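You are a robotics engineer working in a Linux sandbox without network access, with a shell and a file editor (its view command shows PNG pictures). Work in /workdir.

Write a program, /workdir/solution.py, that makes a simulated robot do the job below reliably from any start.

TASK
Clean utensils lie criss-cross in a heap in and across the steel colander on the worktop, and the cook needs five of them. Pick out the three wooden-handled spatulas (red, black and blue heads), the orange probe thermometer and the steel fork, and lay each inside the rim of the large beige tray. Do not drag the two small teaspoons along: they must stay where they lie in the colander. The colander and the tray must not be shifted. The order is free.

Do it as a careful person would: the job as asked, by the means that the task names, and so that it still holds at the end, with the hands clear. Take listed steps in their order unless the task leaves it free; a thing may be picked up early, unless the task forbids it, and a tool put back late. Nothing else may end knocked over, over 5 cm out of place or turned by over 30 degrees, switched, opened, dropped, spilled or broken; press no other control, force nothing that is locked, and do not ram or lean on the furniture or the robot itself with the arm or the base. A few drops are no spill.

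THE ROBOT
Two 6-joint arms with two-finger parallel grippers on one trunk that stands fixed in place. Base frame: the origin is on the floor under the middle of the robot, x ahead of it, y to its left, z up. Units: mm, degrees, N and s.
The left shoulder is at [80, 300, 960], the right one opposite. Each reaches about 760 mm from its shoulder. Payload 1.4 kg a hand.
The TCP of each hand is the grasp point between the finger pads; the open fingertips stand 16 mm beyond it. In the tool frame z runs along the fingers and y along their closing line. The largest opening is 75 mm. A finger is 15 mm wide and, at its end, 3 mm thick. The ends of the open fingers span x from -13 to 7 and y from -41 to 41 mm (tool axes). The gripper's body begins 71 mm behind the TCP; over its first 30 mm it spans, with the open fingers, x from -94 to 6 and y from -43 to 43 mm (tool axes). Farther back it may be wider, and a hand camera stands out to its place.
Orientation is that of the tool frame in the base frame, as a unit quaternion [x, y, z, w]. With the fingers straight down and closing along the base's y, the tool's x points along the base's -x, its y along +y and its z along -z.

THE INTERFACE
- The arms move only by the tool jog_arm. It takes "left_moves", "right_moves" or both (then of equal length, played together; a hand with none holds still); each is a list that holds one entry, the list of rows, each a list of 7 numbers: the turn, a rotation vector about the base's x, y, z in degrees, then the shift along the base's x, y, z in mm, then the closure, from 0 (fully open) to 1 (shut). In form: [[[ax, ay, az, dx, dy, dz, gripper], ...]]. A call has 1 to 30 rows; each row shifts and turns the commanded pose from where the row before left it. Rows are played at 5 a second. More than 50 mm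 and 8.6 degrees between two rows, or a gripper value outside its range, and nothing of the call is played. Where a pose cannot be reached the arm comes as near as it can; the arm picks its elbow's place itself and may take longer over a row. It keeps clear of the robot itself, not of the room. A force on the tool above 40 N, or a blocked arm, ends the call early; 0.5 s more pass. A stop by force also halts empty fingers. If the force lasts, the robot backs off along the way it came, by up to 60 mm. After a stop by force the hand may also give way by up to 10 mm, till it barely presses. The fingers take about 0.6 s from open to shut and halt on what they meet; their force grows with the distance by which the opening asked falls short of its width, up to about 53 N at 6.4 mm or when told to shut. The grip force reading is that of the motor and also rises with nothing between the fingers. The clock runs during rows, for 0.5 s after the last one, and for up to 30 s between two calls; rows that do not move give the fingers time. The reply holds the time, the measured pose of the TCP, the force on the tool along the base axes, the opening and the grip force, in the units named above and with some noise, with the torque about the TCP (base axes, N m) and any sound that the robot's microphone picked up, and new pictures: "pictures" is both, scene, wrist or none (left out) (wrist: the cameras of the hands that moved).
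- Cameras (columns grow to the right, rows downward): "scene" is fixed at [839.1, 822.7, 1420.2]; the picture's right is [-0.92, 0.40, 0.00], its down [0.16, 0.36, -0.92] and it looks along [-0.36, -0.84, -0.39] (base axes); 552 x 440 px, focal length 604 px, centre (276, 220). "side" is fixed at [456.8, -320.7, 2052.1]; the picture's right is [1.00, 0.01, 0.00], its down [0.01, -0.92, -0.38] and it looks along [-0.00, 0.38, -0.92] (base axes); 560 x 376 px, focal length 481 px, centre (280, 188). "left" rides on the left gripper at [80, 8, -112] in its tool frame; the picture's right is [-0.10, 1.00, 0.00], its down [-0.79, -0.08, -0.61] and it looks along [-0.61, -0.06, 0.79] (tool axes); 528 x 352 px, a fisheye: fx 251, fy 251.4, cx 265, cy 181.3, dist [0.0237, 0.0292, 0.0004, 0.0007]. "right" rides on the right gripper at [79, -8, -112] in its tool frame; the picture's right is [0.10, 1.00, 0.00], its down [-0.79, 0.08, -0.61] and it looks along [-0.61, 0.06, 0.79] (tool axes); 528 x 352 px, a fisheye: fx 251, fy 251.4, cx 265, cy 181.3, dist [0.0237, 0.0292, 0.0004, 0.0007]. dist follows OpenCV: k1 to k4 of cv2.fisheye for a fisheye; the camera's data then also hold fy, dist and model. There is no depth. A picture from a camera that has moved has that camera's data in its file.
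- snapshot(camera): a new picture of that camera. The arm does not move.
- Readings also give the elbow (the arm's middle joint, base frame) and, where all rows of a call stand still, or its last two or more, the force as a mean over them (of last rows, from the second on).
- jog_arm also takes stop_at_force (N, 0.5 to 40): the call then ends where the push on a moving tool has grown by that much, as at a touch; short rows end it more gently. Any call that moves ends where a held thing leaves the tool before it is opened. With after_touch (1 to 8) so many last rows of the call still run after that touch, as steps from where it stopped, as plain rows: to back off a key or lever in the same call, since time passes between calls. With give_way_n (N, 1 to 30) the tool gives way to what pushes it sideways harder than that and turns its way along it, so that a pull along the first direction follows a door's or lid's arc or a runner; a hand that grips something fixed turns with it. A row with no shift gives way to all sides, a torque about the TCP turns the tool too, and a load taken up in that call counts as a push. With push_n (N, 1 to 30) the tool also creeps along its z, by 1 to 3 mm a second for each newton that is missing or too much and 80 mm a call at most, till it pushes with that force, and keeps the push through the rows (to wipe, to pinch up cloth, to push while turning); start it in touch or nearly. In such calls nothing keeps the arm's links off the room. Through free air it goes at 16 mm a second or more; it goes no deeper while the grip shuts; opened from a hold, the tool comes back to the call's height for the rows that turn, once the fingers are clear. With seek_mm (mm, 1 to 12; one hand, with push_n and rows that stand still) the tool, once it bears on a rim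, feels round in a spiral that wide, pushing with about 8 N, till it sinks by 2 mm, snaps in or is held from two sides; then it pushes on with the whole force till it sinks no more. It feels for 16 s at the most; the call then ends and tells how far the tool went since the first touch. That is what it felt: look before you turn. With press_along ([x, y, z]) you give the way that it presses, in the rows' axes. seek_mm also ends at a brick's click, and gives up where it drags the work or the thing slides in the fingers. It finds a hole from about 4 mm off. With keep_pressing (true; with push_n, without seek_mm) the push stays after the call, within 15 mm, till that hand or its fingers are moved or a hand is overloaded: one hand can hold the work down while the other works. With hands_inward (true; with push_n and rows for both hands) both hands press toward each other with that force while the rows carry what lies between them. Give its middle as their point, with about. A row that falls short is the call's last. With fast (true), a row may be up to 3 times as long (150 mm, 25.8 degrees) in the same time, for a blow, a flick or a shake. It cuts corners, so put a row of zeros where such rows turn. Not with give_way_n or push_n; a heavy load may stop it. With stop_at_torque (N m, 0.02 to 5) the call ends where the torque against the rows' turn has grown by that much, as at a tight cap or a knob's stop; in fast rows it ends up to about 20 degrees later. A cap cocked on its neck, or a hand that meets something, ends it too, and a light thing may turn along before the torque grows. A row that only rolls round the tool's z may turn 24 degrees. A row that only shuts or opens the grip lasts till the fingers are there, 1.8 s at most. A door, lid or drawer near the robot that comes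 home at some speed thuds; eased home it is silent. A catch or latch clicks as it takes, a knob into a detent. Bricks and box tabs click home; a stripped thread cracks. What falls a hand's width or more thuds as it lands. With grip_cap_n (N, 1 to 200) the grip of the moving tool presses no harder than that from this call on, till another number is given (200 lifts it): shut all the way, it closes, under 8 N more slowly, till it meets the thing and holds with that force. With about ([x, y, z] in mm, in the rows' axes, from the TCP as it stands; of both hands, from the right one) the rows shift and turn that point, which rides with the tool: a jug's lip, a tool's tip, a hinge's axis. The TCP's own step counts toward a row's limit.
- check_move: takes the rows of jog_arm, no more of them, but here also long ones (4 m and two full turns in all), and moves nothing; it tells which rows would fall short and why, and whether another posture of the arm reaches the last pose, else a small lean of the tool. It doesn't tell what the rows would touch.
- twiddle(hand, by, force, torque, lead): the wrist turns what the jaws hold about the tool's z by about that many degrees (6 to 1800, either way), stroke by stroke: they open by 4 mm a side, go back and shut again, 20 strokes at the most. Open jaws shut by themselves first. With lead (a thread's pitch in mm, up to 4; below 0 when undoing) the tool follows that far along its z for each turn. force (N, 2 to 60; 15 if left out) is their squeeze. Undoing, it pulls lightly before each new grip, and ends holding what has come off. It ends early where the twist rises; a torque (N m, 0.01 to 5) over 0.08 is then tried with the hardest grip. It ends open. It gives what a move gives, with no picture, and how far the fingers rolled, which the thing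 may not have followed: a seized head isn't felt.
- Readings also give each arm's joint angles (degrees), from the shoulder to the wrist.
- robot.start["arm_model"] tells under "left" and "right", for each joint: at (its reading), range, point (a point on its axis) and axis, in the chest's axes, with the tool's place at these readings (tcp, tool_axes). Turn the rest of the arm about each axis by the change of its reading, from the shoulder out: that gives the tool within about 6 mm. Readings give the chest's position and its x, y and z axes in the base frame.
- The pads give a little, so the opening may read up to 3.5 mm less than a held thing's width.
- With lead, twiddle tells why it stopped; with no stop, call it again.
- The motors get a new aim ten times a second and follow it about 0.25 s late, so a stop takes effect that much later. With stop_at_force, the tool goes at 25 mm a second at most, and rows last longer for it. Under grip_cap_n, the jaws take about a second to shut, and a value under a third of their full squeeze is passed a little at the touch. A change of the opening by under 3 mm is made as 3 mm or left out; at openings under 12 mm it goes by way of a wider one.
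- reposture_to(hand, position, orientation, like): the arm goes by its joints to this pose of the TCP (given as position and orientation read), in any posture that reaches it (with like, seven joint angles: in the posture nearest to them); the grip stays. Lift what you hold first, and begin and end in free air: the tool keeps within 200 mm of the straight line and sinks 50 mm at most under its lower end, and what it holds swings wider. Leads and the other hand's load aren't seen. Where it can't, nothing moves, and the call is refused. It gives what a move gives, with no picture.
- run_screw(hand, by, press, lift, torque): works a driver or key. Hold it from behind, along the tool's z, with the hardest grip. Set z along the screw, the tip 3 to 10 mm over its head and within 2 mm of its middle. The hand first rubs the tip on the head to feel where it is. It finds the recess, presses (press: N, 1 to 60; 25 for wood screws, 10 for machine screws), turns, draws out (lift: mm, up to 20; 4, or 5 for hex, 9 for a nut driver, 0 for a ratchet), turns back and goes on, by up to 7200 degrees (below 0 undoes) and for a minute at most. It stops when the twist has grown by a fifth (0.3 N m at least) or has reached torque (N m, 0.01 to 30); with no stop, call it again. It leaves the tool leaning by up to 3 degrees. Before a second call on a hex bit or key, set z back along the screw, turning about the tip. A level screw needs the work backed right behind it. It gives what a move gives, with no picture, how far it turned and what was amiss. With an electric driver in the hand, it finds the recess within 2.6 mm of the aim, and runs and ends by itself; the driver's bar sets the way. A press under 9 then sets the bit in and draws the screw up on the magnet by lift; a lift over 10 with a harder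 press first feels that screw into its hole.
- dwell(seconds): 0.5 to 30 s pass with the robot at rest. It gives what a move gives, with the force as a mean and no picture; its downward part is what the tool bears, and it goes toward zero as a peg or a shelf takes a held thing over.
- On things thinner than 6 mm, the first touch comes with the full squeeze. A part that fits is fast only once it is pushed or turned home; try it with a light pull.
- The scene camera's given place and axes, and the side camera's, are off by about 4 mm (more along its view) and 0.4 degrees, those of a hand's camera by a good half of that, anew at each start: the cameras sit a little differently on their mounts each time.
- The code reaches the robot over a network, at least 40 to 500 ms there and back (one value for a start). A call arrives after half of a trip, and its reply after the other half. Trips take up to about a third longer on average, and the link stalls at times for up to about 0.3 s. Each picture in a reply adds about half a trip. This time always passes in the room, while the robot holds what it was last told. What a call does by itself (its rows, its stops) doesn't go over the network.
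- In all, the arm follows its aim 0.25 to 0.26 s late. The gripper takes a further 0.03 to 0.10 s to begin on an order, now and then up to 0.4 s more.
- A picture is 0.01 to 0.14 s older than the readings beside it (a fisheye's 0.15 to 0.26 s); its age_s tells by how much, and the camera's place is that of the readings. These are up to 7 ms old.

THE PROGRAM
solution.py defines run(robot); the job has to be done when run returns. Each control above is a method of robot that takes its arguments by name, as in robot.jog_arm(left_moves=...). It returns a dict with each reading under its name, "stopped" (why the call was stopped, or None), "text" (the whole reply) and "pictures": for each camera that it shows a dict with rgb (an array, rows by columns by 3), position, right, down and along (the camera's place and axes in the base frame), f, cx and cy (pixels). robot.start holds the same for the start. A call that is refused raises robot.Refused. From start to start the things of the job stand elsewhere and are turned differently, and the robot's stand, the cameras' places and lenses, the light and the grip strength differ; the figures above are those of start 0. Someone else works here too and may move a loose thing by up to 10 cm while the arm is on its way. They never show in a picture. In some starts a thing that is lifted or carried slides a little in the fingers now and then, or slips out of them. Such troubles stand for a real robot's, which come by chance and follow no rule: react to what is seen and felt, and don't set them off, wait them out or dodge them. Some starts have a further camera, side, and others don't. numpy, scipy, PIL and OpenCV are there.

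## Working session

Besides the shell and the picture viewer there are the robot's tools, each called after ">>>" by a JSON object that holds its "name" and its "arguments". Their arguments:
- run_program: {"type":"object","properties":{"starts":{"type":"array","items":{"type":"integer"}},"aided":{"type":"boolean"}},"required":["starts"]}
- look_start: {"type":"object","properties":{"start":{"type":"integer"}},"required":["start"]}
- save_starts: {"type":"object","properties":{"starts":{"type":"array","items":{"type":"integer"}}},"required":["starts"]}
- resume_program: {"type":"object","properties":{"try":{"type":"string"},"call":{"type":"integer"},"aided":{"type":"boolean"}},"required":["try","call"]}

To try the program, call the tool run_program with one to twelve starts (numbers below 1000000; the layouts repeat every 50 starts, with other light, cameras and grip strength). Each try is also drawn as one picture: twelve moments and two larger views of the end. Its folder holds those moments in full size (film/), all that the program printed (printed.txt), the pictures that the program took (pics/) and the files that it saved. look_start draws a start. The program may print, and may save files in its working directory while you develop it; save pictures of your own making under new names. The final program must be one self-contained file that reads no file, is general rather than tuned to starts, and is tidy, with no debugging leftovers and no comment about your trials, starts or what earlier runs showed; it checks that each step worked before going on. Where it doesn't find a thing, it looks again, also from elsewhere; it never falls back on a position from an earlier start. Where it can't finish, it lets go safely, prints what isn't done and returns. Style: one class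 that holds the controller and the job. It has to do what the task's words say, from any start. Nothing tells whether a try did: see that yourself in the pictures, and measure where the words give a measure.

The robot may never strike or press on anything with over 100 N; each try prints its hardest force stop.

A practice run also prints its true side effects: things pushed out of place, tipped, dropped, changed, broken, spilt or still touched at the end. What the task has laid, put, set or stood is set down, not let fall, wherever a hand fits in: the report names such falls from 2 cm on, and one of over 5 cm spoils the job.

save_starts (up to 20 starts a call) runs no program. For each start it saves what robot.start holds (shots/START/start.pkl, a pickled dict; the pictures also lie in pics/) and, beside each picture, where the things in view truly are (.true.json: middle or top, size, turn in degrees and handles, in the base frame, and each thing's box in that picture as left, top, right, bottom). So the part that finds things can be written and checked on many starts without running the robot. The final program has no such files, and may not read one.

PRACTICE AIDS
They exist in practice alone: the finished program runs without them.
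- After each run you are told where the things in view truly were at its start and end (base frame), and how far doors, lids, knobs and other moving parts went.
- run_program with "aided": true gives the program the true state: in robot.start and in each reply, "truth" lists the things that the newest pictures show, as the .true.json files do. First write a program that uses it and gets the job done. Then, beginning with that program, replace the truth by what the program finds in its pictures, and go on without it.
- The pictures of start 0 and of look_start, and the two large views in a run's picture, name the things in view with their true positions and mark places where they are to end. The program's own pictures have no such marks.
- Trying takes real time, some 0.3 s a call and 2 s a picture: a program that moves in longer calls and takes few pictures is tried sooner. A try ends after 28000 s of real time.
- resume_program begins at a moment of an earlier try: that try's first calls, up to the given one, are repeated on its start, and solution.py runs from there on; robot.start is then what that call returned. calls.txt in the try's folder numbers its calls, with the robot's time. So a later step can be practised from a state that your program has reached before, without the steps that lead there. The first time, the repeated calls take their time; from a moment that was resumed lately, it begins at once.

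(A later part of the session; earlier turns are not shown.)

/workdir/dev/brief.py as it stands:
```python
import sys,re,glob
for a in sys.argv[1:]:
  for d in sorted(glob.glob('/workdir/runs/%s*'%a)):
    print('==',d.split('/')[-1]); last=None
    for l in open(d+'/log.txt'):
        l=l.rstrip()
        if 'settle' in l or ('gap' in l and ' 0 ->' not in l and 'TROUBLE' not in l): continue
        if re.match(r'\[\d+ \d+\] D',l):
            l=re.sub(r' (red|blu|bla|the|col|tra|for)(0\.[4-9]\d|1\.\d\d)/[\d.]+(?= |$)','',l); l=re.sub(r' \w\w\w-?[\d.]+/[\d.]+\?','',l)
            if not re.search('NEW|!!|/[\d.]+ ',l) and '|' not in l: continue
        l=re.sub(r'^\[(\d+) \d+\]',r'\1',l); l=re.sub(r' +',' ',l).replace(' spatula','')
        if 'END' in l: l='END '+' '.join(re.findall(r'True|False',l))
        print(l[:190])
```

>>> {"name": "run_program", "arguments": {"starts": [14,19,36,40,8,4], "aided": true}}

```text
start 14: the program ran to its end; ended at 556 s after 338 calls; force stops 0; side effects: none; picture: runs/008_start14/film.png
truly, at the start (base frame, mm): silicone spatula middle [615.0, 159.0, 1085.0], turned 40.0 degrees; serving tray middle [655.0, -188.0, 924.0], turned 0.0 degrees; turner middle [620.0, 157.0, 1072.0], turned 130.0 degrees; dough scraper middle [616.0, 155.0, 1063.0], turned 80.0 degrees; probe thermometer middle [619.0, 161.0, 1048.0], turned 40.0 degrees; fork middle [597.0, 173.0, 996.0], turned 142.0 degrees; dishwasher power button middle [532.0, -366.0, 771.0], slid to -0.0 (shut 0.0, open 2.0); dishwasher program dial middle [523.0, -425.0, 777.0], turned to 0.0 degrees (shut 0.0, open 240.0); washing machine program dial middle [581.0, 152.0, 776.0], turned to -0.0 degrees (shut 0.0, open 315.0); colander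 middle [617.0, 160.0, 988.0], turned 0.0 degrees; thermometer button middle [547.0, 101.0, 1059.0], slid to -0.0 (shut 0.0, open 4.0); teaspoon middle [619.0, 161.0, 953.0], turned 20.0 degrees; granite board middle [657.0, 228.0, 918.0], turned 0.0 degrees; washing machine start button middle [589.0, -106.0, 760.0], slid to -0.0 (shut 0.0, open 2.0); washing machine soap drawer middle [672.0, 330.0, 770.0], slid to 0.0 (shut 0.0, open 200.0); teaspoon middle [707.0, 160.0, 930.0], turned 110.0 degrees
truly, at the end (base frame, mm): silicone spatula middle [612.0, -276.0, 919.0], turned -3.0 degrees; serving tray middle [612.0, -196.0, 924.0], turned -2.0 degrees; turner middle [612.0, -194.0, 919.0], turned -1.0 degrees; dough scraper middle [614.0, -116.0, 919.0], turned 2.0 degrees; probe thermometer middle [612.0, -233.0, 923.0], turned -3.0 degrees; fork middle [593.0, 170.0, 996.0], turned 146.0 degrees; colander middle [613.0, 157.0, 988.0], turned 3.0 degrees; teaspoon middle [615.0, 158.0, 953.0], turned 23.0 degrees; granite board middle [657.0, 228.0, 918.0], turned 0.0 degrees; teaspoon middle [707.0, 160.0, 930.0], turned 110.0 degrees; thermometer button middle [518.0, -228.0, 935.0], slid to -0.0 (shut 0.0, open 4.0)
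truly, parts that move: dishwasher power button slides from 0 (shut) to 2 (open) mm: -0 at the start, -0 to -0 on the way, -0 at the end; dishwasher program dial turns from 0 (shut) to 240 (open) degrees: 0 at the start, 0 to 0 on the way, 0 at the end; washing machine program dial turns from 0 (shut) to 315 (open) degrees: -0 at the start, -0 to -0 on the way, -0 at the end; thermometer button slides from 0 (shut) to 4 (open) mm: -0 at the start, -0 to -0 on the way, -0 at the end; washing machine start button slides from 0 (shut) to 2 (open) mm: -0 at the start, -0 to -0 on the way, -0 at the end; washing machine soap drawer slides from 0 (shut) to 200 (open) mm: 0 at the start, 0 to 0 on the way, 0 at the end; washing machine power button slides from 0 (shut) to 2 (open) mm: -0 at the start, -0 to -0 on the way, -0 at the end

start 19: the program ran to its end; ended at 522 s after 410 calls; force stops 0; side effects: colander was pushed out of place; picture: runs/008_start19/film.png
truly, at the start (base frame, mm): silicone spatula middle [643.0, -140.0, 1085.0], turned 40.0 degrees; serving tray middle [455.0, -488.0, 924.0], turned 0.0 degrees; turner middle [648.0, -143.0, 1072.0], turned 130.0 degrees; dough scraper middle [644.0, -145.0, 1063.0], turned 80.0 degrees; probe thermometer middle [647.0, -139.0, 1048.0], turned 40.0 degrees; fork middle [625.0, -127.0, 996.0], turned 142.0 degrees; thermometer button middle [575.0, -199.0, 1059.0], slid to -0.0 (shut 0.0, open 4.0); washing machine soap drawer middle [472.0, 30.0, 770.0], slid to 0.0 (shut 0.0, open 200.0); washing machine program dial middle [381.0, -148.0, 776.0], turned to -0.0 degrees (shut 0.0, open 315.0); colander middle [645.0, -140.0, 988.0], turned 0.0 degrees; teaspoon middle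 [647.0, -139.0, 953.0], turned 20.0 degrees; granite board middle [685.0, -72.0, 918.0], turned 0.0 degrees; cold tap middle [813.0, 565.0, 966.0], turned to 0.0 degrees (shut 0.0, open 80.0)
truly, at the end (base frame, mm): silicone spatula middle [433.0, -559.0, 919.0], turned -4.0 degrees; serving tray middle [438.0, -476.0, 924.0], turned -2.0 degrees; turner middle [442.0, -389.0, 919.0], turned 177.0 degrees; dough scraper middle [438.0, -484.0, 919.0], turned -4.0 degrees; probe thermometer middle [454.0, -447.0, 923.0], turned -4.0 degrees; fork middle [624.0, -105.0, 998.0], turned 168.0 degrees; colander middle [648.0, -104.0, 988.0], turned 46.0 degrees; teaspoon middle [652.0, -103.0, 954.0], turned 61.0 degrees; granite board middle [685.0, -72.0, 918.0], turned 0.0 degrees; teaspoon middle [737.0, -138.0, 930.0], turned 106.0 degrees; dish brush middle [888.0, -195.0, 1015.0], turned 0.0 degrees; brush pot middle [888.0, -195.0, 955.0], turned 0.0 degrees; kitchen spray trigger middle [950.0, -9.0, 1076.0], turned to -0.0 degrees (shut 0.0, open 22.0); orange cleaning cloth middle [963.0, 79.0, 1102.0], its own corners [[912.0, 81.0, 1046.0], [1010.0, 37.0, 1053.0], [990.0, 108.0, 1050.0], [920.0, 95.0, 1048.0]], 31% lying open; kitchen spray middle [975.0, -13.0, 1030.0], turned 170.0 degrees; blue dish cloth middle [976.0, -133.0, 942.0], its own corners [[1003.0, -164.0, 929.0], [1044.0, -109.0, 953.0], [947.0, -54.0, 929.0], [940.0, -222.0, 930.0]], 49% lying open
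truly, parts that move: thermometer button slides from 0 (shut) to 4 (open) mm: -0 at the start, -0 to -0 on the way, -0 at the end; washing machine soap drawer slides from 0 (shut) to 200 (open) mm: 0 at the start, 0 to 0 on the way, 0 at the end; washing machine program dial turns from 0 (shut) to 315 (open) degrees: -0 at the start, -0 to -0 on the way, -0 at the end; cold tap turns from 0 (shut) to 80 (open) degrees: 0 at the start, 0 to 0 on the way, 0 at the end; kitchen spray trigger turns from 0 (shut) to 22 (open) degrees: -0 at the start, -0 to -0 on the way, -0 at the end

start 36: the program ran to its end; ended at 719 s after 442 calls; force stops 0; side effects: none; picture: runs/008_start36/film.png
truly, at the start (base frame, mm): silicone spatula middle [689.0, 209.0, 1085.0], turned 40.0 degrees; serving tray middle [505.0, -138.0, 924.0], turned 0.0 degrees; turner middle [694.0, 207.0, 1072.0], turned 130.0 degrees; dough scraper middle [690.0, 205.0, 1063.0], turned 80.0 degrees; probe thermometer middle [693.0, 211.0, 1048.0], turned 40.0 degrees; fork middle [671.0, 223.0, 996.0], turned 142.0 degrees; dishwasher program dial middle [373.0, -375.0, 777.0], turned to 0.0 degrees (shut 0.0, open 240.0); dishwasher power button middle [382.0, -316.0, 771.0], slid to -0.0 (shut 0.0, open 2.0); washing machine program dial middle [431.0, 202.0, 776.0], turned to -0.0 degrees (shut 0.0, open 315.0); washing machine soap drawer middle [522.0, 380.0, 770.0], slid to 0.0 (shut 0.0, open 200.0); washing machine power button middle [439.0, 49.0, 760.0], slid to -0.0 (shut 0.0, open 2.0); dishwasher start button middle [382.0, -654.0, 771.0], slid to -0.0 (shut 0.0, open 2.0); washing machine start button middle [439.0, -56.0, 760.0], slid to -0.0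 (shut 0.0, open 2.0); coffee capsule middle [674.0, -354.0, 929.0], turned 0.0 degrees; coffee capsule middle [674.0, -400.0, 929.0], turned 0.0 degrees; thermometer button middle [621.0, 151.0, 1059.0], slid to -0.0 (shut 0.0, open 4.0)
truly, at the end (base frame, mm): silicone spatula middle [505.0, -218.0, 919.0], turned 0.0 degrees; serving tray middle [506.0, -138.0, 924.0], turned 0.0 degrees; turner middle [505.0, -138.0, 919.0], turned 0.0 degrees; dough scraper middle [507.0, -59.0, 919.0], turned 0.0 degrees; probe thermometer middle [475.0, -185.0, 923.0], turned -4.0 degrees; fork middle [677.0, 232.0, 1001.0], turned 163.0 degrees; colander middle [697.0, 225.0, 988.0], turned 21.0 degrees; teaspoon middle [699.0, 226.0, 953.0], turned 41.0 degrees; granite board middle [731.0, 278.0, 918.0], turned 0.0 degrees; teaspoon middle [781.0, 210.0, 930.0], turned 110.0 degrees; dish brush middle [938.0, 155.0, 1015.0], turned 0.0 degrees; brush pot middle [938.0, 155.0, 955.0], turned 0.0 degrees; thermometer button middle [381.0, -178.0, 935.0], slid to -0.0 (shut 0.0, open 4.0); kitchen spray trigger middle [1000.0, 341.0, 1076.0], turned to -0.0 degrees (shut 0.0, open 22.0)
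truly, parts that move: dishwasher program dial turns from 0 (shut) to 240 (open) degrees: 0 at the start, 0 to 0 on the way, 0 at the end; dishwasher power button slides from 0 (shut) to 2 (open) mm: -0 at the start, -0 to -0 on the way, -0 at the end; washing machine program dial turns from 0 (shut) to 315 (open) degrees: -0 at the start, -0 to -0 on the way, -0 at the end; washing machine soap drawer slides from 0 (shut) to 200 (open) mm: 0 at the start, 0 to 0 on the way, 0 at the end; washing machine power button slides from 0 (shut) to 2 (open) mm: -0 at the start, -0 to -0 on the way, -0 at the end; dishwasher start button slides from 0 (shut) to 2 (open) mm: -0 at the start, -0 to -0 on the way, -0 at the end; washing machine start button slides from 0 (shut) to 2 (open) mm: -0 at the start, -0 to -0 on the way, -0 at the end; thermometer button slides from 0 (shut) to 4 (open) mm: -0 at the start, -0 to -0 on the way, -0 at the end

start 40: the program ran to its end; ended at 419 s after 262 calls; force stops 0; side effects: probe was dropped, not set down; probe thermometer was let fall 11 cm into its place; picture: runs/008_start40/film.png
truly, at the start (base frame, mm): silicone spatula middle [526.0, 112.0, 1075.0], turned 39.0 degrees; serving tray middle [605.0, -238.0, 924.0], turned 0.0 degrees; turner middle [532.0, 106.0, 1065.0], turned 130.0 degrees; dough scraper middle [528.0, 105.0, 1054.0], turned 80.0 degrees; probe thermometer middle [559.0, 125.0, 1010.0], turned 36.0 degrees; fork middle [513.0, 129.0, 995.0], turned 143.0 degrees; dishwasher power button middle [482.0, -416.0, 771.0], slid to -0.0 (shut 0.0, open 2.0); dishwasher program dial middle [473.0, -475.0, 777.0], turned to 0.0 degrees (shut 0.0, open 240.0); granite board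 middle [569.0, 178.0, 916.0], turned 0.0 degrees; washing machine start button middle [539.0, -156.0, 760.0], slid to -0.0 (shut 0.0, open 2.0); colander middle [528.0, 110.0, 986.0], turned 0.0 degrees; washing machine program dial middle [531.0, 102.0, 776.0], turned to -0.0 degrees (shut 0.0, open 315.0); washing machine soap drawer middle [622.0, 280.0, 770.0], slid to 0.0 (shut 0.0, open 200.0); teaspoon middle [619.0, 110.0, 929.0], turned 110.0 degrees; washing machine power button middle [539.0, -51.0, 760.0], slid to -0.0 (shut 0.0, open 2.0)
truly, at the end (base frame, mm): silicone spatula middle [611.0, -316.0, 919.0], turned -1.0 degrees; serving tray middle [604.0, -238.0, 924.0], turned 0.0 degrees; turner middle [603.0, -157.0, 919.0], turned 179.0 degrees; dough scraper middle [604.0, -240.0, 919.0], turned 1.0 degrees; probe thermometer middle [519.0, 139.0, 1012.0], turned -91.0 degrees; fork middle [512.0, 129.0, 995.0], turned 143.0 degrees; colander middle [528.0, 110.0, 986.0], turned 0.0 degrees; teaspoon middle [531.0, 111.0, 951.0], turned 20.0 degrees; granite board middle [569.0, 178.0, 916.0], turned 0.0 degrees; teaspoon middle [619.0, 110.0, 929.0], turned 110.0 degrees
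truly, parts that move: dishwasher power button slides from 0 (shut) to 2 (open) mm: -0 at the start, -0 to -0 on the way, -0 at the end; dishwasher program dial turns from 0 (shut) to 240 (open) degrees: 0 at the start, 0 to 0 on the way, 0 at the end; washing machine start button slides from 0 (shut) to 2 (open) mm: -0 at the start, -0 to -0 on the way, -0 at the end; washing machine program dial turns from 0 (shut) to 315 (open) degrees: -0 at the start, -0 to -0 on the way, -0 at the end; washing machine soap drawer slides from 0 (shut) to 200 (open) mm: 0 at the start, 0 to 0 on the way, 0 at the end; washing machine power button slides from 0 (shut) to 2 (open) mm: -0 at the start, -0 to -0 on the way, -0 at the end; thermometer button slides from 0 (shut) to 4 (open) mm: -0 at the start, -0 to -0 on the way, -0 at the end

start 8: the program ran to its end; ended at 597 s after 370 calls; force stops 0; side effects: none; picture: runs/008_start8/film.png
truly, at the start (base frame, mm): silicone spatula middle [600.0, 109.0, 1085.0], turned 40.0 degrees; serving tray middle [605.0, -238.0, 924.0], turned 0.0 degrees; turner middle [605.0, 107.0, 1072.0], turned 130.0 degrees; dough scraper middle [601.0, 105.0, 1063.0], turned 80.0 degrees; probe thermometer middle [604.0, 111.0, 1048.0], turned 40.0 degrees; fork middle [582.0, 123.0, 996.0], turned 142.0 degrees; washing machine soap drawer middle [622.0, 280.0, 770.0], slid to 0.0 (shut 0.0, open 200.0); washing machine program dial middle [531.0, 102.0, 776.0], turned to -0.0 degrees (shut 0.0, open 315.0); dishwasher program dial middle [473.0, -475.0, 777.0], turned to 0.0 degrees (shut 0.0, open 240.0); granite board middle [642.0, 178.0, 918.0], turned 0.0 degrees; colander middle [602.0, 110.0, 988.0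], turned 0.0 degrees; teaspoon middle [604.0, 111.0, 953.0], turned 20.0 degrees; washing machine start button middle [539.0, -156.0, 760.0], slid to -0.0 (shut 0.0, open 2.0); thermometer button middle [532.0, 51.0, 1059.0], slid to -0.0 (shut 0.0, open 4.0); teaspoon middle [692.0, 110.0, 930.0], turned 110.0 degrees; washing machine power button middle [539.0, -51.0, 760.0], slid to -0.0 (shut 0.0, open 2.0)
truly, at the end (base frame, mm): silicone spatula middle [587.0, -320.0, 919.0], turned -3.0 degrees; serving tray middle [588.0, -240.0, 924.0], turned -2.0 degrees; turner middle [587.0, -239.0, 919.0], turned -2.0 degrees; dough scraper middle [591.0, -163.0, 919.0], turned -1.0 degrees; probe thermometer middle [603.0, -279.0, 923.0], turned -2.0 degrees; fork middle [548.0, -197.0, 916.0], turned -3.0 degrees; colander middle [602.0, 110.0, 988.0], turned 0.0 degrees; teaspoon middle [604.0, 111.0, 953.0], turned 20.0 degrees; granite board middle [642.0, 178.0, 918.0], turned 0.0 degrees; teaspoon middle [692.0, 110.0, 930.0], turned 110.0 degrees; thermometer button middle [509.0, -276.0, 935.0], slid to -0.0 (shut 0.0, open 4.0)
truly, parts that move: washing machine soap drawer slides from 0 (shut) to 200 (open) mm: 0 at the start, 0 to 0 on the way, 0 at the end; washing machine program dial turns from 0 (shut) to 315 (open) degrees: -0 at the start, -0 to -0 on the way, -0 at the end; dishwasher program dial turns from 0 (shut) to 240 (open) degrees: 0 at the start, 0 to 0 on the way, 0 at the end; washing machine start button slides from 0 (shut) to 2 (open) mm: -0 at the start, -0 to -0 on the way, -0 at the end; thermometer button slides from 0 (shut) to 4 (open) mm: -0 at the start, -0 to -0 on the way, -0 at the end; washing machine power button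 slides from 0 (shut) to 2 (open) mm: -0 at the start, -0 to -0 on the way, -0 at the end

start 4: the program ran to its end; ended at 457 s after 310 calls; force stops 1, the hardest at 40 N; side effects: silicone spatula was dropped, not set down; silicone spatula was let fall 7 cm into its place; picture: runs/008_start4/film.png
truly, at the start (base frame, mm): silicone spatula middle [656.0, 109.0, 1085.0], turned 40.0 degrees; serving tray middle [505.0, -238.0, 924.0], turned 0.0 degrees; turner middle [661.0, 107.0, 1072.0], turned 130.0 degrees; dough scraper middle [657.0, 105.0, 1063.0], turned 80.0 degrees; probe thermometer middle [660.0, 111.0, 1048.0], turned 40.0 degrees; fork middle [638.0, 123.0, 996.0], turned 142.0 degrees; dishwasher program dial middle [373.0, -475.0, 777.0], turned to 0.0 degrees (shut 0.0, open 240.0); dishwasher power button middle [382.0, -416.0, 771.0], slid to -0.0 (shut 0.0, open 2.0); washing machine soap drawer middle [522.0, 280.0, 770.0], slid to 0.0 (shut 0.0, open 200.0); washing machine program dial middle [431.0, 102.0, 776.0], turned to -0.0 degrees (shut 0.0, open 315.0); thermometer button middle [588.0, 51.0, 1059.0], slid to -0.0 (shut 0.0, open 4.0); colander middle [658.0, 110.0, 988.0], turned 0.0 degrees; teaspoon middle [660.0, 111.0, 953.0], turned 20.0 degrees; dishwasher start button middle [382.0, -754.0, 771.0], slid to -0.0 (shut 0.0, open 2.0); granite board middle [698.0, 178.0, 918.0], turned 0.0 degrees
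truly, at the end (base frame, mm): silicone spatula middle [525.0, -262.0, 919.0], turned -28.0 degrees; serving tray middle [505.0, -238.0, 924.0], turned 0.0 degrees; turner middle [505.0, -162.0, 919.0], turned 0.0 degrees; dough scraper middle [489.0, -307.0, 924.0], turned -7.0 degrees; probe thermometer middle [488.0, -270.0, 929.0], turned -13.0 degrees; fork middle [636.0, 121.0, 996.0], turned 143.0 degrees; colander middle [656.0, 107.0, 988.0], turned 1.0 degrees; teaspoon middle [658.0, 108.0, 953.0], turned 21.0 degrees; granite board middle [698.0, 178.0, 918.0], turned 0.0 degrees; teaspoon middle [748.0, 110.0, 930.0], turned 110.0 degrees; dish brush middle [938.0, 55.0, 1015.0], turned 0.0 degrees; brush pot middle [938.0, 55.0, 955.0], turned 0.0 degrees; thermometer button middle [396.0, -249.0, 936.0], slid to -0.0 (shut 0.0, open 4.0); kitchen spray trigger middle [1000.0, 241.0, 1076.0], turned to -0.0 degrees (shut 0.0, open 22.0); blue dish cloth middle [1026.0, 117.0, 942.0], its own corners [[1053.0, 86.0, 929.0], [1094.0, 141.0, 953.0], [997.0, 196.0, 929.0], [990.0, 28.0, 930.0]], 49% lying open
truly, parts that move: dishwasher program dial turns from 0 (shut) to 240 (open) degrees: 0 at the start, 0 to 0 on the way, 0 at the end; dishwasher power button slides from 0 (shut) to 2 (open) mm: -0 at the start, -0 to -0 on the way, -0 at the end; washing machine soap drawer slides from 0 (shut) to 200 (open) mm: 0 at the start, 0 to 0 on the way, 0 at the end; washing machine program dial turns from 0 (shut) to 315 (open) degrees: -0 at the start, -0 to -0 on the way, -0 at the end; thermometer button slides from 0 (shut) to 4 (open) mm: -0 at the start, -0 to -0 on the way, -0 at the end; dishwasher start button slides from 0 (shut) to 2 (open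) mm: -0 at the start, -0 to -0 on the way, -0 at the end; kitchen spray trigger turns from 0 (shut) to 22 (open) degrees: -0 at the start, -0 to -0 on the way, -0 at the end
```

```bash
cd /workdir/dev; python brief.py 008 2>/dev/null
```

```text
== 008_start14
20 D0 sslrlr red>NEW0.72() blu>NEW0.72() bla>NEW0.78() col>NEW0.74() tra>NEW0.59()
33 D2 lss the>NEW0.77() {1 1 -0 y-0 t13/13}
34 TAKE red right w 18 cost 6.0 u-84 lean79 roll4 skew0 off[ 0. -0.3]
51 gap right 0 -> 17.3 54.6
56 D5 rss {1 -0 0 y-0 t14/14} | u-82 lean79 roll3 skew-0 off[-1.3 -2.9]
61 D6 rss {-1 -2 -1 y0 t33/33} | u-82 lean80 roll2 skew-0 off[-2.3 -4.2]
61 LAY cost 3.7 piv 32 [ 0. 11.9 3.1 0.3 10.3 7.2] [ 0. -80. -0.] -0
76 D7 rss tra0.50/2.1>NEW0.70(11)
83 TAKE black left w 18 cost 9.1 u41 lean-20 roll39 skew-0 off[-0.4 -0.5]
91 D9 lss the0.27/1.9 {1 -1 1 y0 t8/9}
97 D10 lss the0.29/1.7 {1 -1 1 y0 t8/9}
101 gap left 0 -> 19.4 54.4
106 D11 lss the0.33/1.6 {1 -1 1 y0 t7/8} | u41 lean-20 roll38 skew-0 off[-0.6 -0.8]
111 D12 lss the0.35/1.6 {0 2 2 y-1 t28/28} | u42 lean-20 roll37 skew-0 off[-1.4 -0.7]
111 TAKE black right w 18 cost 10.3 u-87 lean42 roll0 skew0 off[ 0. -0.7]
119 D13 rss the0.34/1.7 {1 2 1 y-1 t27/28} | u41 lean-20 roll39 skew0 off[-1.5 -2. ]
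125 D14 rss the0.37/1.6 {1 2 1 y-1 t26/28} | u41 lean-21 roll42 skew1 off[-1.1 -2.6]
130 gap right 0 -> 17.7 54.1
137 D15 rss {1 2 1 y-0 t24/25} | u-87 lean42 roll-5 skew-0 off[-1.6 -2.8]
142 D16 rss {-1 -1 -1 y-1 t5/5} | u-87 lean43 roll0 skew0 off[-0.8 -4. ]
143 LAY cost 1.9 piv 0 [ 0. 11.5 0. 1.6 49.3 8.5] [0. 0. 0.] 0
167 TAKE blue right w 18 cost 9.4 u-82 lean55 roll-44 skew0 off[0.8 0.8]
174 D19 rss the0.39/1.4 {2 0 -0 y-0 t3/3}
179 D20 rss the0.38/1.3 {2 -0 -0 y-0 t3/3}
185 gap right 0 -> 19.0 53.8
190 D21 rss the0.35/1.6 {2 0 0 y-1 t4/4} | u-82 lean55 roll-45 skew-0 off[-1.7 1.9]
195 D22 rss the0.37/1.9 {-1 -0 -0 y-0 t18/18} | u-81 lean55 roll-45 skew-0 off[-1.2 1.8]
195 LAY cost 5.8 piv 8 [16. 11.8 2.2 3.5 11.3 7.8] [-0. 80. 0.] 0
223 D24 llss the>NEW0.93() {1 1 0 y-1 t2/1}
224 TAKE thermometer right w 33 cost 3.3 u-64 lean63 roll-0 skew0 off[-0. -0.4]
244 gap right 0 -> 33.3 54.3
249 D27 rss {2 1 0 y-0 t1/1} | u-63 lean63 roll1 skew-0 off[-1.6 0.6]
254 D28 rss {-5 -4 -1 y-1 t18/18} | u-64 lean61 roll1 skew-0 off[-2.3 -0.6]
255 LAY cost 2.4 piv 16 [-8. 6.8 2.2 0. 30.1 7.6] [ -0. -36. 0.] -0
272 D29 rss the0.38/2.1>NEW0.78(32) tra0.31/2.2>NEW0.69(27)
287 D30 lllss for>NEW0.65() {-1 0 -1 y-1 t30/29}
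287 TAKE fork left w 10 cost 8.1 u16 lean-61 roll14 skew5 off[0.1 0.2]
295 D31 lss for0.39/1.6 {-1 0 -1 y-1 t30/29}
301 D32 lss for0.26/0.9!! {-1 0 -1 y-1 t30/29}
301 TROUBLE fork the fork is not where it was
318 TAKE fork left w 24 cost 8.3 u29 lean-68 roll0 skew1 off[-0. -0.7]
325 D34 lss for0.28/1.1!! {-1 -0 -1 y-1 t30/29}
325 TROUBLE fork the fork is not where it was
325 TROUBLE fork a pose is out of reach of the left arm
325 TROUBLE fork a pose is out of reach of the left arm
325 TROUBLE fork a pose is out of reach of the left arm
325 TROUBLE fork a pose is out of reach of the left arm
325 TROUBLE fork a pose is out of reach of the left arm
325 TROUBLE fork a pose is out of reach of the left arm
325 TROUBLE fork a pose is out of reach of the left arm
325 TROUBLE fork a pose is out of reach of the left arm
325 TROUBLE fork a pose is out of reach of the left arm
325 TROUBLE fork a pose is out of reach of the left arm
325 TROUBLE fork a pose is out of reach of the left arm
325 TROUBLE fork a pose is out of reach of the left arm
325 TROUBLE fork a pose is out of reach of the left arm
325 TROUBLE fork a pose is out of reach of the left arm
325 TROUBLE fork a pose is out of reach of the left arm
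325 TROUBLE fork a pose is out of reach of the left arm
325 TROUBLE fork a pose is out of reach of the left arm
325 TROUBLE fork a pose is out of reach of the left arm
338 D35 lllss for>NEW0.82() {-1 0 -1 y-1 t30/29}
END True True True True False
== 008_start19
22 D0 sslrlr red>NEW0.69() blu>NEW0.74() bla>NEW0.72() col>NEW0.70() tra>NEW0.56()
36 D2 rss the>NEW1.03() {0 -1 0 y-0 t13/13}
36 TAKE red right w 18 cost 4.9 u-54 lean70 roll-6 skew0 off[-0.1 -0.7]
55 gap right 0 -> 17.7 49.4
60 D5 rss {0 -0 1 y1 t14/14} | u-53 lean70 roll-4 skew1 off[ 2.4 -4.1]
65 D6 rss {1 -3 1 y0 t24/24} | u-54 lean70 roll-4 skew0 off[ 2.4 -5.6]
65 LAY cost 4.6 piv 24 [ 0. 14. 3.9 0.5 39.1 8.5] [ 0. -80. 0.] -0
82 D7 rss tra0.18/2.4>NEW0.76(20)
88 TAKE black right w 18 cost 5.9 u39 lean-29 roll40 skew-0 off[1. 1.2]
107 gap right 0 -> 19.1 49.9
112 D11 rss {-1 0 0 y0 t8/8} | u40 lean-29 roll41 skew0 off[0.3 4.1]
117 D12 rss {1 2 -0 y0 t1/1} | u41 lean-29 roll41 skew0 off[1. 4.3]
117 LAY cost 3.4 piv 0 [ 0. 10.9 0. 3.3 19.8 8.5] [-0. 80. 0.] 180
136 TAKE blue right w 18 cost 5.2 u37 lean37 roll-49 skew0 off[1.1 1. ]
155 gap right 0 -> 9.2 49.9
160 D17 rss {1 1 -0 y1 t40/43} | u40 lean28 roll-87 skew0 off[-1.1 -1.8]
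165 D18 rss {2 -1 1 y-0 t28/28} | u41 lean28 roll-89 skew-1 off[ 1.5 -3.6]
170 D19 rss {1 -2 2 y-0 t25/24} | u41 lean28 roll-89 skew-0 off[ 0.2 -2.6]
170 LAY cost 25.5 piv 0 [24. 17.9 9. 13.1 39.3 3.4] [ 0. -32. 0.] 9
182 D20 rss blu0.01/2.5>NEW0.49(114) {2 -1 -1 y3 t21/91}
188 TAKE blue right w 18 cost 2.9 u25 lean5 roll-29 skew0 off[0.5 0.8]
205 gap right 0 -> 9.2 50.6
210 D24 rss {-1 0 -3 y2 t28/81} | u28 lean3 roll-37 skew2 off[-1.9 1.1]
215 D25 rss {3 1 -4 y1 t13/61} | u27 lean4 roll-42 skew2 off[-1.3 0.5]
216 LAY cost 3.0 piv 0 [16. 13. 1.3 1.6 5.8 8.5] [0. 0. 0.] -0
240 D27 rrss the>NEW0.90() {2 0 -0 y1 t8/1}
240 TAKE thermometer right w 33 cost 0.8 u-68 lean44 roll-2 skew0 off[-0. -0.7]
259 gap right 0 -> 34.5 50.5
264 D30 rss {1 1 1 y0 t4/3} | u-68 lean42 roll-4 skew1 off[3.4 1.7]
269 D31 rss | u-68 lean46 roll-2 skew-0 off[3. 5.9]
270 LAY cost 0.5 piv 0 [ 0. 0. 0. 0. 41.2 8.8] [14. 32. 0.] -0
298 D33 rrrss for>NEW0.80() {-1 -1 0 y1 t30/29}
298 TAKE fork right w 24 cost 14.3 u37 lean-65 roll7 skew19 off[0. 0.]
313 D35 rss for0.11/0.5!! {-1 -0 0 y1 t30/29}
313 TROUBLE fork the fork is not where it was
327 TAKE fork right w 24 cost 14.2 u39 lean-60 roll9 skew23 off[-0.2 -0.2]
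339 D38 rss for0.05/0.4!! {-1 -1 -0 y0 t30/29}
339 TROUBLE fork the fork is not where it was
353 TAKE fork right w 24 cost 13.8 u39 lean-57 roll13 skew22 off[1.1 0.8]
371 gap right 0 -> 2.5 50.0
371 TROUBLE fork the fingers missed the fork
388 D42 rrrss for0.03/3.3>NEW0.61(68) col0.18/3.5>NEW0.73(36) {2 -33 -5 y8 t29/30}
388 TAKE fork right w 24 cost 8.6 u32 lean-66 roll2 skew13 off[0.5 0.7]
396 D43 rss for-0.20/0.7!! {3 -33 -5 y8 t29/30}
396 TROUBLE fork the fork is not where it was
396 TROUBLE fork a pose is out of reach of the right arm
396 TROUBLE fork a pose is out of reach of the right arm
396 TROUBLE fork a pose is out of reach of the right arm
396 TROUBLE fork a pose is out of reach of the right arm
396 TROUBLE fork a pose is out of reach of the right arm
396 TROUBLE fork a pose is out of reach of the right arm
396 TROUBLE fork a pose is out of reach of the right arm
396 TROUBLE fork a pose is out of reach of the right arm
396 TROUBLE fork a pose is out of reach of the right arm
396 TROUBLE fork a pose is out of reach of the right arm
396 TROUBLE fork a pose is out of reach of the right arm
396 TROUBLE fork a pose is out of reach of the right arm
396 TROUBLE fork a pose is out of reach of the right arm
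396 TROUBLE fork a pose is out of reach of the right arm
396 TROUBLE fork a pose is out of reach of the right arm
410 D44 rrrss for>NEW0.67() {-4 0 -2 y0 t37/30}
END True True True True False
== 008_start36
21 D0 sslrlr red>NEW0.76() blu>NEW0.77() bla>NEW0.79() col>NEW0.72() tra>NEW0.64()
35 D2 lss the>NEW0.73() {0 1 1 y0 t13/13}
35 TAKE red left w 18 cost 5.6 u-75 lean45 roll-51 skew0 off[-0.1 -0.1]
43 D3 lss the0.37/1.8 {0 1 0 y0 t13/13}
49 D4 lss the0.38/1.8 {0 1 0 y0 t13/13}
55 gap left 0 -> 9.3 56.0
60 D5 lss red0.46/1.7>NEW0.76(10) {1 0 1 y0 t41/40} | u-74 lean42 roll-90 skew-0 off[-7.5 -1.1]
65 D6 lss {0 -0 -0 y-0 t16/16} | u-74 lean42 roll-90 skew-0 off[-6.7 -1.4]
65 TAKE red right w 18 cost 7.6 u1 lean24 roll0 skew0 off[ 0. -0.9]
72 D7 rss {-0 -1 -0 y-0 t16/16} | u-73 lean42 roll-90 skew-0 off[-6.7 -1.4]
77 D8 rss {-0 -1 0 y-0 t16/16} | u-74 lean42 roll-90 skew0 off[-6.5 -2.2]
83 gap right 0 -> 17.1 55.9
91 D9 rss {-0 -1 -0 y-0 t16/16} | u1 lean24 roll-0 skew0 off[-0.4 -2. ]
96 D10 rss {-1 -1 -1 y1 t1/1} | u2 lean24 roll-1 skew0 off[-0.3 -2.2]
96 LAY cost 0.5 piv 0 [ 0. 10.5 0. 0.5 32.1 8.5] [ 0. -80. 0.] -0
116 TAKE black left w 18 cost 8.3 u23 lean-35 roll39 skew-0 off[-0.1 -0.1]
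135 gap left 0 -> 18.8 55.9
140 D15 lss the0.01/1.4!! {1 -0 1 y0 t5/5} | u20 lean-39 roll40 skew1 off[3.5 5.7]
145 D16 lss the0.02/1.4!! {-0 1 -0 y0 t7/7} | u22 lean-39 roll39 skew0 off[3.9 7. ]
145 TAKE black right w 18 cost 9.2 u-65 lean42 roll0 skew0 off[ 0. -0.7]
153 D17 rss the0.02/1.5!! {-0 0 -0 y0 t7/6} | u22 lean-39 roll39 skew-0 off[3.2 7.1]
159 D18 rss the0.02/1.4!! {-0 1 0 y0 t7/6} | u23 lean-39 roll39 skew-0 off[3.3 7.6]
162 gap right 0 -> 17.4 56.2
169 D19 rss the0.02/1.4!! {-0 1 -0 y-0 t7/6} | u-65 lean41 roll-1 skew0 off[ 0.8 -2. ]
174 D20 rss the0.02/1.6!! {-0 -0 0 y-0 t1/1} | u-67 lean41 roll-1 skew0 off[ 0.6 -1. ]
174 LAY cost 1.7 piv 0 [ 0. 9.1 0. 1.6 56.7 8.5] [0. 0. 0.] -0
190 D21 rss the0.02/1.2!!
199 D22 lss the0.02/1.9>NEW0.62(144) {1 0 1 y0 t1/0}
199 TAKE blue left w 18 cost 7.7 u-7 lean19 roll-54 skew0 off[0.5 0.4]
219 gap left 0 -> 9.3 56.3
224 D25 lss {3 -2 -0 y-2 t25/39} | u-7 lean17 roll-77 skew1 off[-3.7 -1.8]
229 D26 lss {-1 -1 -0 y0 t19/20} | u-5 lean14 roll-89 skew0 off[-5.4 -1.4]
229 TAKE blue right w 18 cost 10.9 u-65 lean42 roll0 skew0 off[ 0. -0.7]
237 D27 rss {-1 0 -0 y-0 t20/20} | u-5 lean14 roll-89 skew1 off[-5.1 -1.7]
243 D28 rss {-1 0 1 y-0 t20/20} | u-5 lean14 roll-89 skew1 off[-4.9 -1.7]
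247 gap right 0 -> 17.1 55.5
255 D29 rss {-1 0 1 y-0 t20/20} | u-65 lean42 roll-1 skew-0 off[-0.4 -1.3]
260 D30 rss {-1 -0 -0 y-0 t1/1} | u-67 lean42 roll1 skew-1 off[ 0.5 -1.1]
260 LAY cost 3.4 piv 0 [ 0. 8.9 0. 3.3 53.4 8.5] [-0. 80. 0.] -0
283 D32 llss the>NEW0.76() {1 0 0 y0 t37/33}
283 TROUBLE thermometer no grasp reaches the thermometer
296 D33 llss the>NEW0.81() {1 1 0 y-0 t37/33}
296 TROUBLE thermometer no grasp reaches the thermometer
308 D34 llss the>NEW0.75() {1 0 -0 y-0 t37/33}
308 TAKE thermometer left w 3.6 cost 15.0 u50 lean40 roll-59 skew0 off[1.4 0.8]
325 JOG left None [-16.8 1.6 -2.9] ["left joints allow a turn about the tool's z of: [150.0, -80.0]"]
328 gap left 0 -> 2.9 55.9
333 D37 lss {1 -1 -1 y-1 t35/34} | u48 lean39 roll-57 skew-0 off[-2.5 -1.7]
339 D38 lss {-1 0 1 y-0 t16/14} | u49 lean38 roll-57 skew-1 off[-2.5 -5. ]
344 D39 lss {-1 -1 1 y-1 t5/7} | u48 lean39 roll-53 skew-0 off[-1.7 -4.2]
345 LAY cost 0.7 piv 0 [ 8. 12.4 0.5 0. 8.8 8.5] [-28. -44. 0.] -0
379 D41 lllss for>NEW0.66() {-1 -1 0 y0 t30/29}
379 TAKE fork left w 24 cost 14.4 u44 lean-67 roll-7 skew17 off[0.5 0.6]
397 gap left 0 -> 2.3 55.7
397 TROUBLE fork the fingers missed the fork
413 D44 lllss for0.00/3.4!! col0.37/3.6>NEW0.76(16) {-1 -7 -8 y-21 t30/78}
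426 D45 rrrss for0.19/1.5>NEW0.74(514)
442 D46 lllss for!!
END True True True True True
== 008_start4
21 D0 sslrlr red>NEW0.75() blu>NEW0.77() bla>NEW0.74() col>NEW0.70() tra>NEW0.52()
35 D2 lss the>NEW0.95() {1 1 0 y0 t13/13}
35 TAKE red left w 18 cost 5.7 u-41 lean5 roll56 skew-0 off[1.6 1.1]
55 gap left 0 -> 9.2 51.7
60 D5 lss {1 1 0 y-0 t26/36} | u-41 lean1 roll81 skew0 off[5. 0.1]
65 D6 lss tra0.35/1.0 {-0 -1 2 y-0 t15/26} | u-40 lean1 roll79 skew0 off[5.6 1. ]
66 LAY cost 2.9 piv 0 [16. 12.9 1.2 0.6 0.2 8.5] [ 0. -76. -0.] 0
83 D7 rss red0.11/2.2>NEW0.86(117)
91 TAKE black left w 18 cost 10.1 u39 lean-29 roll40 skew-0 off[-0.2 -0.3]
108 gap left 0 -> 19.2 52.3
113 D11 lss {2 -1 1 y-0 t8/8} | u38 lean-29 roll41 skew0 off[ 0. -0.3]
118 D12 lss {-1 3 1 y0 t9/41} | u39 lean-30 roll59 skew0 off[6. 6.1]
118 TAKE black right w 18 cost 11.1 u-65 lean42 roll0 skew0 off[ 0. -0.7]
120 JOG right None [ 0.9 -1.7 2.2] ['right hand out of reach, approached as far as the arm can: row 11 (row 11: joint 4 at its end (1 is at the shoulder); short by 7.0 mm and 3.0 degrees)', 
121 JOG right None [ 0.7 -0.6 0.5] ['right hand out of reach, approached as far as the arm can: row 1 (row 1: joint 4 at its end (1 is at the shoulder); short by 7.0 mm and 3.0 degrees)', "r
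122 JOG right None [-1.2 0.9 0.2] ['right hand out of reach, approached as far as the arm can: row 1 (row 1: joint 4 at its end (1 is at the shoulder); short by 8.0 mm and 4.0 degrees)', "ri
122 TROUBLE black a pose is out of reach of the right arm
127 D13 lss {0 2 -0 y1 t8/20} | u41 lean-29 roll79 skew-1 off[8.4 5.1]
127 TAKE black right w 18 cost 10.7 u-65 lean42 roll0 skew0 off[ 0. -0.7]
134 D14 rss {-0 1 1 y-0 t19/20} | u41 lean-29 roll90 skew0 off[9.7 0.7]
140 D15 rss {-0 2 1 y-0 t19/20} | u41 lean-29 roll90 skew-0 off[9.7 0.1]
145 gap right 0 -> 17.0 52.2
153 D16 rss {0 2 1 y0 t19/20} | u-65 lean42 roll1 skew0 off[ 0.4 -1.3]
158 D17 rss {-2 0 1 y-0 t2/2} | u-66 lean42 roll-0 skew0 off[-0.3 -1.5]
158 LAY cost 3.4 piv 0 [ 0. 9.1 0. 3.4 53.1 8.5] [ 0. 76. -0.] 0
180 TAKE blue right w 18 cost 25.5 u-81 lean47 roll-52 skew0 off[1.1 0.9]
198 gap right 0 -> 9.2 52.3
203 D22 rss {1 -0 0 y-0 t40/40} | u-81 lean40 roll-90 skew-0 off[7.5 0.9]
208 D23 rss tra0.42/1.1>NEW0.37(9) {-2 -0 2 y0 t22/24} | u-80 lean44 roll-89 skew0 off[8.1 1.4]
209 LAY cost 22.3 piv 0 [24. 10.9 1.4 20.4 19.2 9.9] [ 0. -80. 10.] 0
232 D25 llss the>NEW0.83() {1 0 0 y0 t1/1}
234 TAKE thermometer right w 33 cost 3.9 u-63 lean63 roll-1 skew0 off[0. 0.2]
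252 gap right 0 -> 33.3 51.7
257 D28 rss {1 1 1 y-1 t1/0} | u-63 lean64 roll-1 skew0 off[0.5 4.3]
262 D29 rss {-2 -5 3 y-1 t17/18} | u-63 lean64 roll-5 skew-1 off[-0.9 8.1]
263 LAY cost 2.8 piv 16 [ 0. 0. 2. 0.6 38.5 9.8] [-28. -28. 0.] -10
271 JOG right stopped in row 1 (right hand): the force on the tool passed its limit at 40 N (the readings are from after the stop); the commanded pose is now the measured one [ 0.4 -0.1 1. ]
271 TROUBLE thermometer the right arm was stopped: stopped in row 1 (right hand): the force on the tool passed its limit at 40 N (the readings are from after the stop); the c
287 D30 lllss for>NEW0.86() {-2 1 -0 y0 t30/29}
287 TAKE fork left w 24 cost 8.4 u28 lean-72 roll5 skew3 off[-0. -0.2]
295 D31 lss for0.22/0.7!! {-2 1 0 y0 t30/29}
295 TROUBLE fork the fork is not where it was
295 TROUBLE fork a pose is out of reach of the left arm
295 TROUBLE fork a pose is out of reach of the left arm
295 TROUBLE fork a pose is out of reach of the left arm
295 TROUBLE fork a pose is out of reach of the left arm
295 TROUBLE fork a pose is out of reach of the left arm
295 TROUBLE fork a pose is out of reach of the left arm
295 TROUBLE fork a pose is out of reach of the left arm
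295 TROUBLE fork a pose is out of reach of the left arm
295 TROUBLE fork a pose is out of reach of the left arm
295 TROUBLE fork a pose is out of reach of the left arm
295 TROUBLE fork a pose is out of reach of the left arm
295 TROUBLE fork a pose is out of reach of the left arm
295 TROUBLE fork a pose is out of reach of the left arm
295 TROUBLE fork a pose is out of reach of the left arm
295 TROUBLE fork a pose is out of reach of the left arm
295 TROUBLE fork a pose is out of reach of the left arm
295 TROUBLE fork a pose is out of reach of the left arm
295 TROUBLE fork a pose is out of reach of the left arm
310 D32 lllss for>NEW0.77() {-2 0 1 y0 t31/29}
END True True True True False
== 008_start40
20 D0 sslrlr red>NEW0.67() blu>NEW0.66() bla>NEW0.76() col>NEW0.62() tra>NEW0.46()
34 D2 lss the>NEW0.61() {1 -1 1 y-0 t6/6}
35 TAKE red right w 18 cost 3.1 u-55 lean54 roll1 skew0 off[ 0. -0.5]
47 D4 rss the0.19/0.8!! {1 -1 1 y-0 t6/6}
53 gap right 0 -> 17.2 57.3
58 D5 rss the0.27/1.0 {-1 -3 2 y1 t5/5} | u-52 lean54 roll-0 skew1 off[ 1.6 -3.3]
63 D6 rss bla0.24/1.3!! the0.22/0.5!! {0 -3 1 y0 t10/9} | u-56 lean54 roll-1 skew0 off[ 1.4 -3.2]
63 LAY cost 2.0 piv 8 [ 0. 10.8 1.5 0.3 58.2 8.5] [ 0. -80. 0.] 0
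80 D7 rss bla0.31/1.0 the0.22/0.4!! col0.36/0.7
88 D8 lss bla0.44/2.1>NEW0.76(52) the0.37/1.1>NEW0.60(29) {-1 -1 0 y-0 t1/1}
90 TAKE black right w 18 cost 6.8 u42 lean-25 roll48 skew-0 off[1.9 1.7]
110 gap right 0 -> 18.4 56.7
115 D11 rss {-1 -1 -0 y-1 t1/1} | u41 lean-25 roll48 skew-0 off[0.5 0. ]
120 D12 rss the0.22/0.5!! {0 -0 -1 y-1 t24/24} | u42 lean-25 roll48 skew0 off[0.9 0.1]
120 LAY cost 5.4 piv 0 [24. 12.6 1.8 3.5 20.3 8.5] [ 0. 80. 0.] 180
145 TAKE blue right w 18 cost 2.9 u-52 lean47 roll-16 skew0 off[-0.1 -0.4]
160 D16 rss the0.39/0.8 {1 -0 -0 y-0 t1/1}
165 gap right 0 -> 19.0 56.7
170 D17 rss the0.34/0.8 {2 -1 -0 y0 t0/1} | u-52 lean47 roll-17 skew0 off[0.2 1. ]
175 D18 rss the0.30/0.6 {1 -1 -0 y-1 t1/1} | u-53 lean47 roll-16 skew0 off[-1.1 0.9]
175 LAY cost 1.7 piv 0 [ 0. 10. 0. 1.6 64.2 7.9] [0. 0. 0.] 0
189 D19 rss the0.20/0.5!!
199 D20 llss the>NEW0.71() {2 -0 0 y0 t39/39}
199 TAKE thermometer left w 3.6 cost 105.8 u44 lean20 roll-40 skew0 off[-1.1 -1.4]
219 gap left 0 -> 3.1 56.9
224 D23 lss the0.46/1.2>NEW0.60(7) {1 -0 -1 y-0 t36/40} | u43 lean19 roll-34 skew-1 off[-3. -3.2]
230 D24 lss {1 -2 -0 y0 t20/17} | u43 lean19 roll-38 skew-2 off[-1.5 -2.2]
230 TROUBLE thermometer no way to lay down the thermometer
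235 D25 lss {0 -1 -1 y0 t23/20} | u42 lean19 roll-38 skew-1 off[-2.5 -1.4]
235 TROUBLE thermometer no way to lay down the thermometer
240 D26 lss {0 -0 -1 y-0 t26/23} | u41 lean19 roll-37 skew-1 off[-1.9 -2.1]
240 TROUBLE thermometer no way to lay down the thermometer
241 JOG left None [-11.8 12.2 -3.5] ["left joints allow a turn about the tool's z of: [20.0, -20.0]"]
245 D27 lss {3 -2 -2 y1 t34/22} | u41 lean18 roll-29 skew-1 off[-1.7 -2. ]
245 TROUBLE thermometer no way to lay down the thermometer
245 TROUBLE thermometer no way to lay down the thermometer
245 TROUBLE thermometer no way to lay down the thermometer
245 TROUBLE thermometer no way to lay down the thermometer
245 TROUBLE thermometer no way to lay down the thermometer
245 TROUBLE thermometer no way to lay down the thermometer
245 TROUBLE thermometer no way to lay down the thermometer
245 TROUBLE thermometer no way to lay down the thermometer
245 TROUBLE thermometer no way to lay down the thermometer
245 TROUBLE thermometer no way to lay down the thermometer
245 TROUBLE thermometer no way to lay down the thermometer
245 TROUBLE thermometer no way to lay down the thermometer
245 TROUBLE thermometer no way to lay down the thermometer
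245 TROUBLE thermometer no way to lay down the thermometer
245 TROUBLE thermometer no way to lay down the thermometer
245 TROUBLE thermometer no way to lay down the thermometer
245 TROUBLE thermometer no way to lay down the thermometer
245 TROUBLE thermometer no way to lay down the thermometer
262 D28 lllss the-0.01/3.2!! for>NEW0.78() {-71 24 102 y123 t5/139} | u41 lean18 roll-29 skew-1 off[-1.7 -2. ]
END True True True False False
== 008_start8
22 D0 sslrlr red>NEW0.76() blu>NEW0.76() bla>NEW0.74() col>NEW0.71() tra>NEW0.47()
36 D2 lss the>NEW1.00() {1 1 0 y0 t13/13}
37 TAKE red right w 18 cost 5.5 u-70 lean75 roll5 skew0 off[ 0. -0.2]
57 gap right 0 -> 17.5 58.7
62 D5 rss {2 1 1 y-0 t14/14} | u-68 lean74 roll3 skew-0 off[-0.5 -4.6]
67 D6 rss {-1 -1 0 y-0 t33/32} | u-68 lean74 roll3 skew0 off[-1.2 -5.2]
67 LAY cost 4.3 piv 32 [ 0. 13.4 3.9 0.3 15.8 8.5] [ 0. -80. 0.] -0
83 D7 rss tra0.39/1.8>NEW0.68(15)
90 TAKE black left w 18 cost 9.1 u38 lean-23 roll40 skew-0 off[0.2 0.2]
106 gap left 0 -> 19.0 58.9
111 D11 lss {1 -1 1 y-0 t8/8} | u38 lean-23 roll38 skew-0 off[-0.8 -1. ]
116 D12 lss {0 0 2 y-1 t22/21} | u39 lean-24 roll37 skew-0 off[-0.3 0.1]
116 TAKE black right w 18 cost 10.0 u-65 lean42 roll0 skew0 off[ 0. -0.7]
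123 D13 rss {-1 1 0 y-1 t21/21} | u39 lean-24 roll38 skew-0 off[-0.6 0.2]
129 D14 rss {0 1 0 y-1 t21/20} | u39 lean-24 roll38 skew-0 off[-0.4 0.1]
132 gap right 0 -> 17.5 59.1
140 D15 rss {-0 1 0 y0 t20/20} | u-66 lean42 roll-1 skew0 off[-0.6 -1. ]
145 D16 rss {-1 0 0 y-0 t9/8} | u-67 lean42 roll-2 skew0 off[-0.2 -0.8]
145 LAY cost 1.8 piv 0 [ 8. 9.9 0.2 1.6 63. 8.5] [0. 0. 0.] -0
169 TAKE blue right w 18 cost 6.8 u-68 lean46 roll-40 skew0 off[0.8 1. ]
185 gap right 0 -> 19.0 58.6
190 D21 rss {1 0 0 y-0 t3/4} | u-67 lean46 roll-40 skew0 off[0.5 3.3]
195 D22 rss | u-66 lean46 roll-43 skew0 off[1. 3.5]
196 LAY cost 4.4 piv 0 [16. 9.2 0.6 3.5 42.6 8.5] [ 0. 80. 0.] -0
222 D24 llss the>NEW0.98() {1 1 1 y-0 t2/1}
223 TAKE thermometer right w 33 cost 2.4 u-69 lean53 roll2 skew0 off[ 0. -0.5]
241 gap right 0 -> 33.4 58.9
246 D27 rss {1 1 0 y-0 t7/1} | u-68 lean53 roll-4 skew-1 off[-1.9 -4.2]
251 D28 rss {-1 0 1 y-1 t9/11} | u-68 lean53 roll-6 skew-1 off[-3.4 -5.2]
252 LAY cost 1.7 piv 8 [ 0. 11.6 1.6 0. 61.2 8.3] [ 14. -36. 0.] -0
282 D30 lllss for>NEW0.69() {-0 -1 -1 y-0 t31/29}
282 TAKE fork left w 24 cost 8.3 u34 lean-69 roll3 skew-0 off[-0. -0.3]
300 gap left 0 -> 22.8 58.6
305 D33 lss {4 -0 -0 y-0 t31/29} | u30 lean-68 roll-8 skew1 off[ 0.6 -0.3]
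311 D34 lss for0.36/0.9>NEW0.53(10) {-1 0 3 y0 t6/4} | u39 lean-68 roll-9 skew-0 off[-0.9 -3.2]
311 TAKE fork right w 10 cost 8.6 u-20 lean42 roll0 skew0 off[ 0. -0.7]
318 D35 rss {-0 1 3 y0 t5/5} | u38 lean-69 roll-8 skew-0 off[-1.9 -2. ]
323 D36 rss {2 1 2 y-0 t6/5} | u35 lean-70 roll-8 skew-0 off[-1.6 -1.7]
329 gap right 0 -> 8.7 59.1
338 D37 rss {0 1 1 y-0 t2/5} | u-18 lean44 roll-5 skew0 off[-1.4 0.8]
343 D38 rss {-2 0 0 y-0 t1/4} | u-17 lean45 roll-5 skew-0 off[-0.8 0.7]
343 LAY cost 0.3 piv 0 [ 0. 10.9 0. 0.3 61.9 8.5] [-42. 44. 0.] -0
370 D40 lllss for!!
END True True True True True
```

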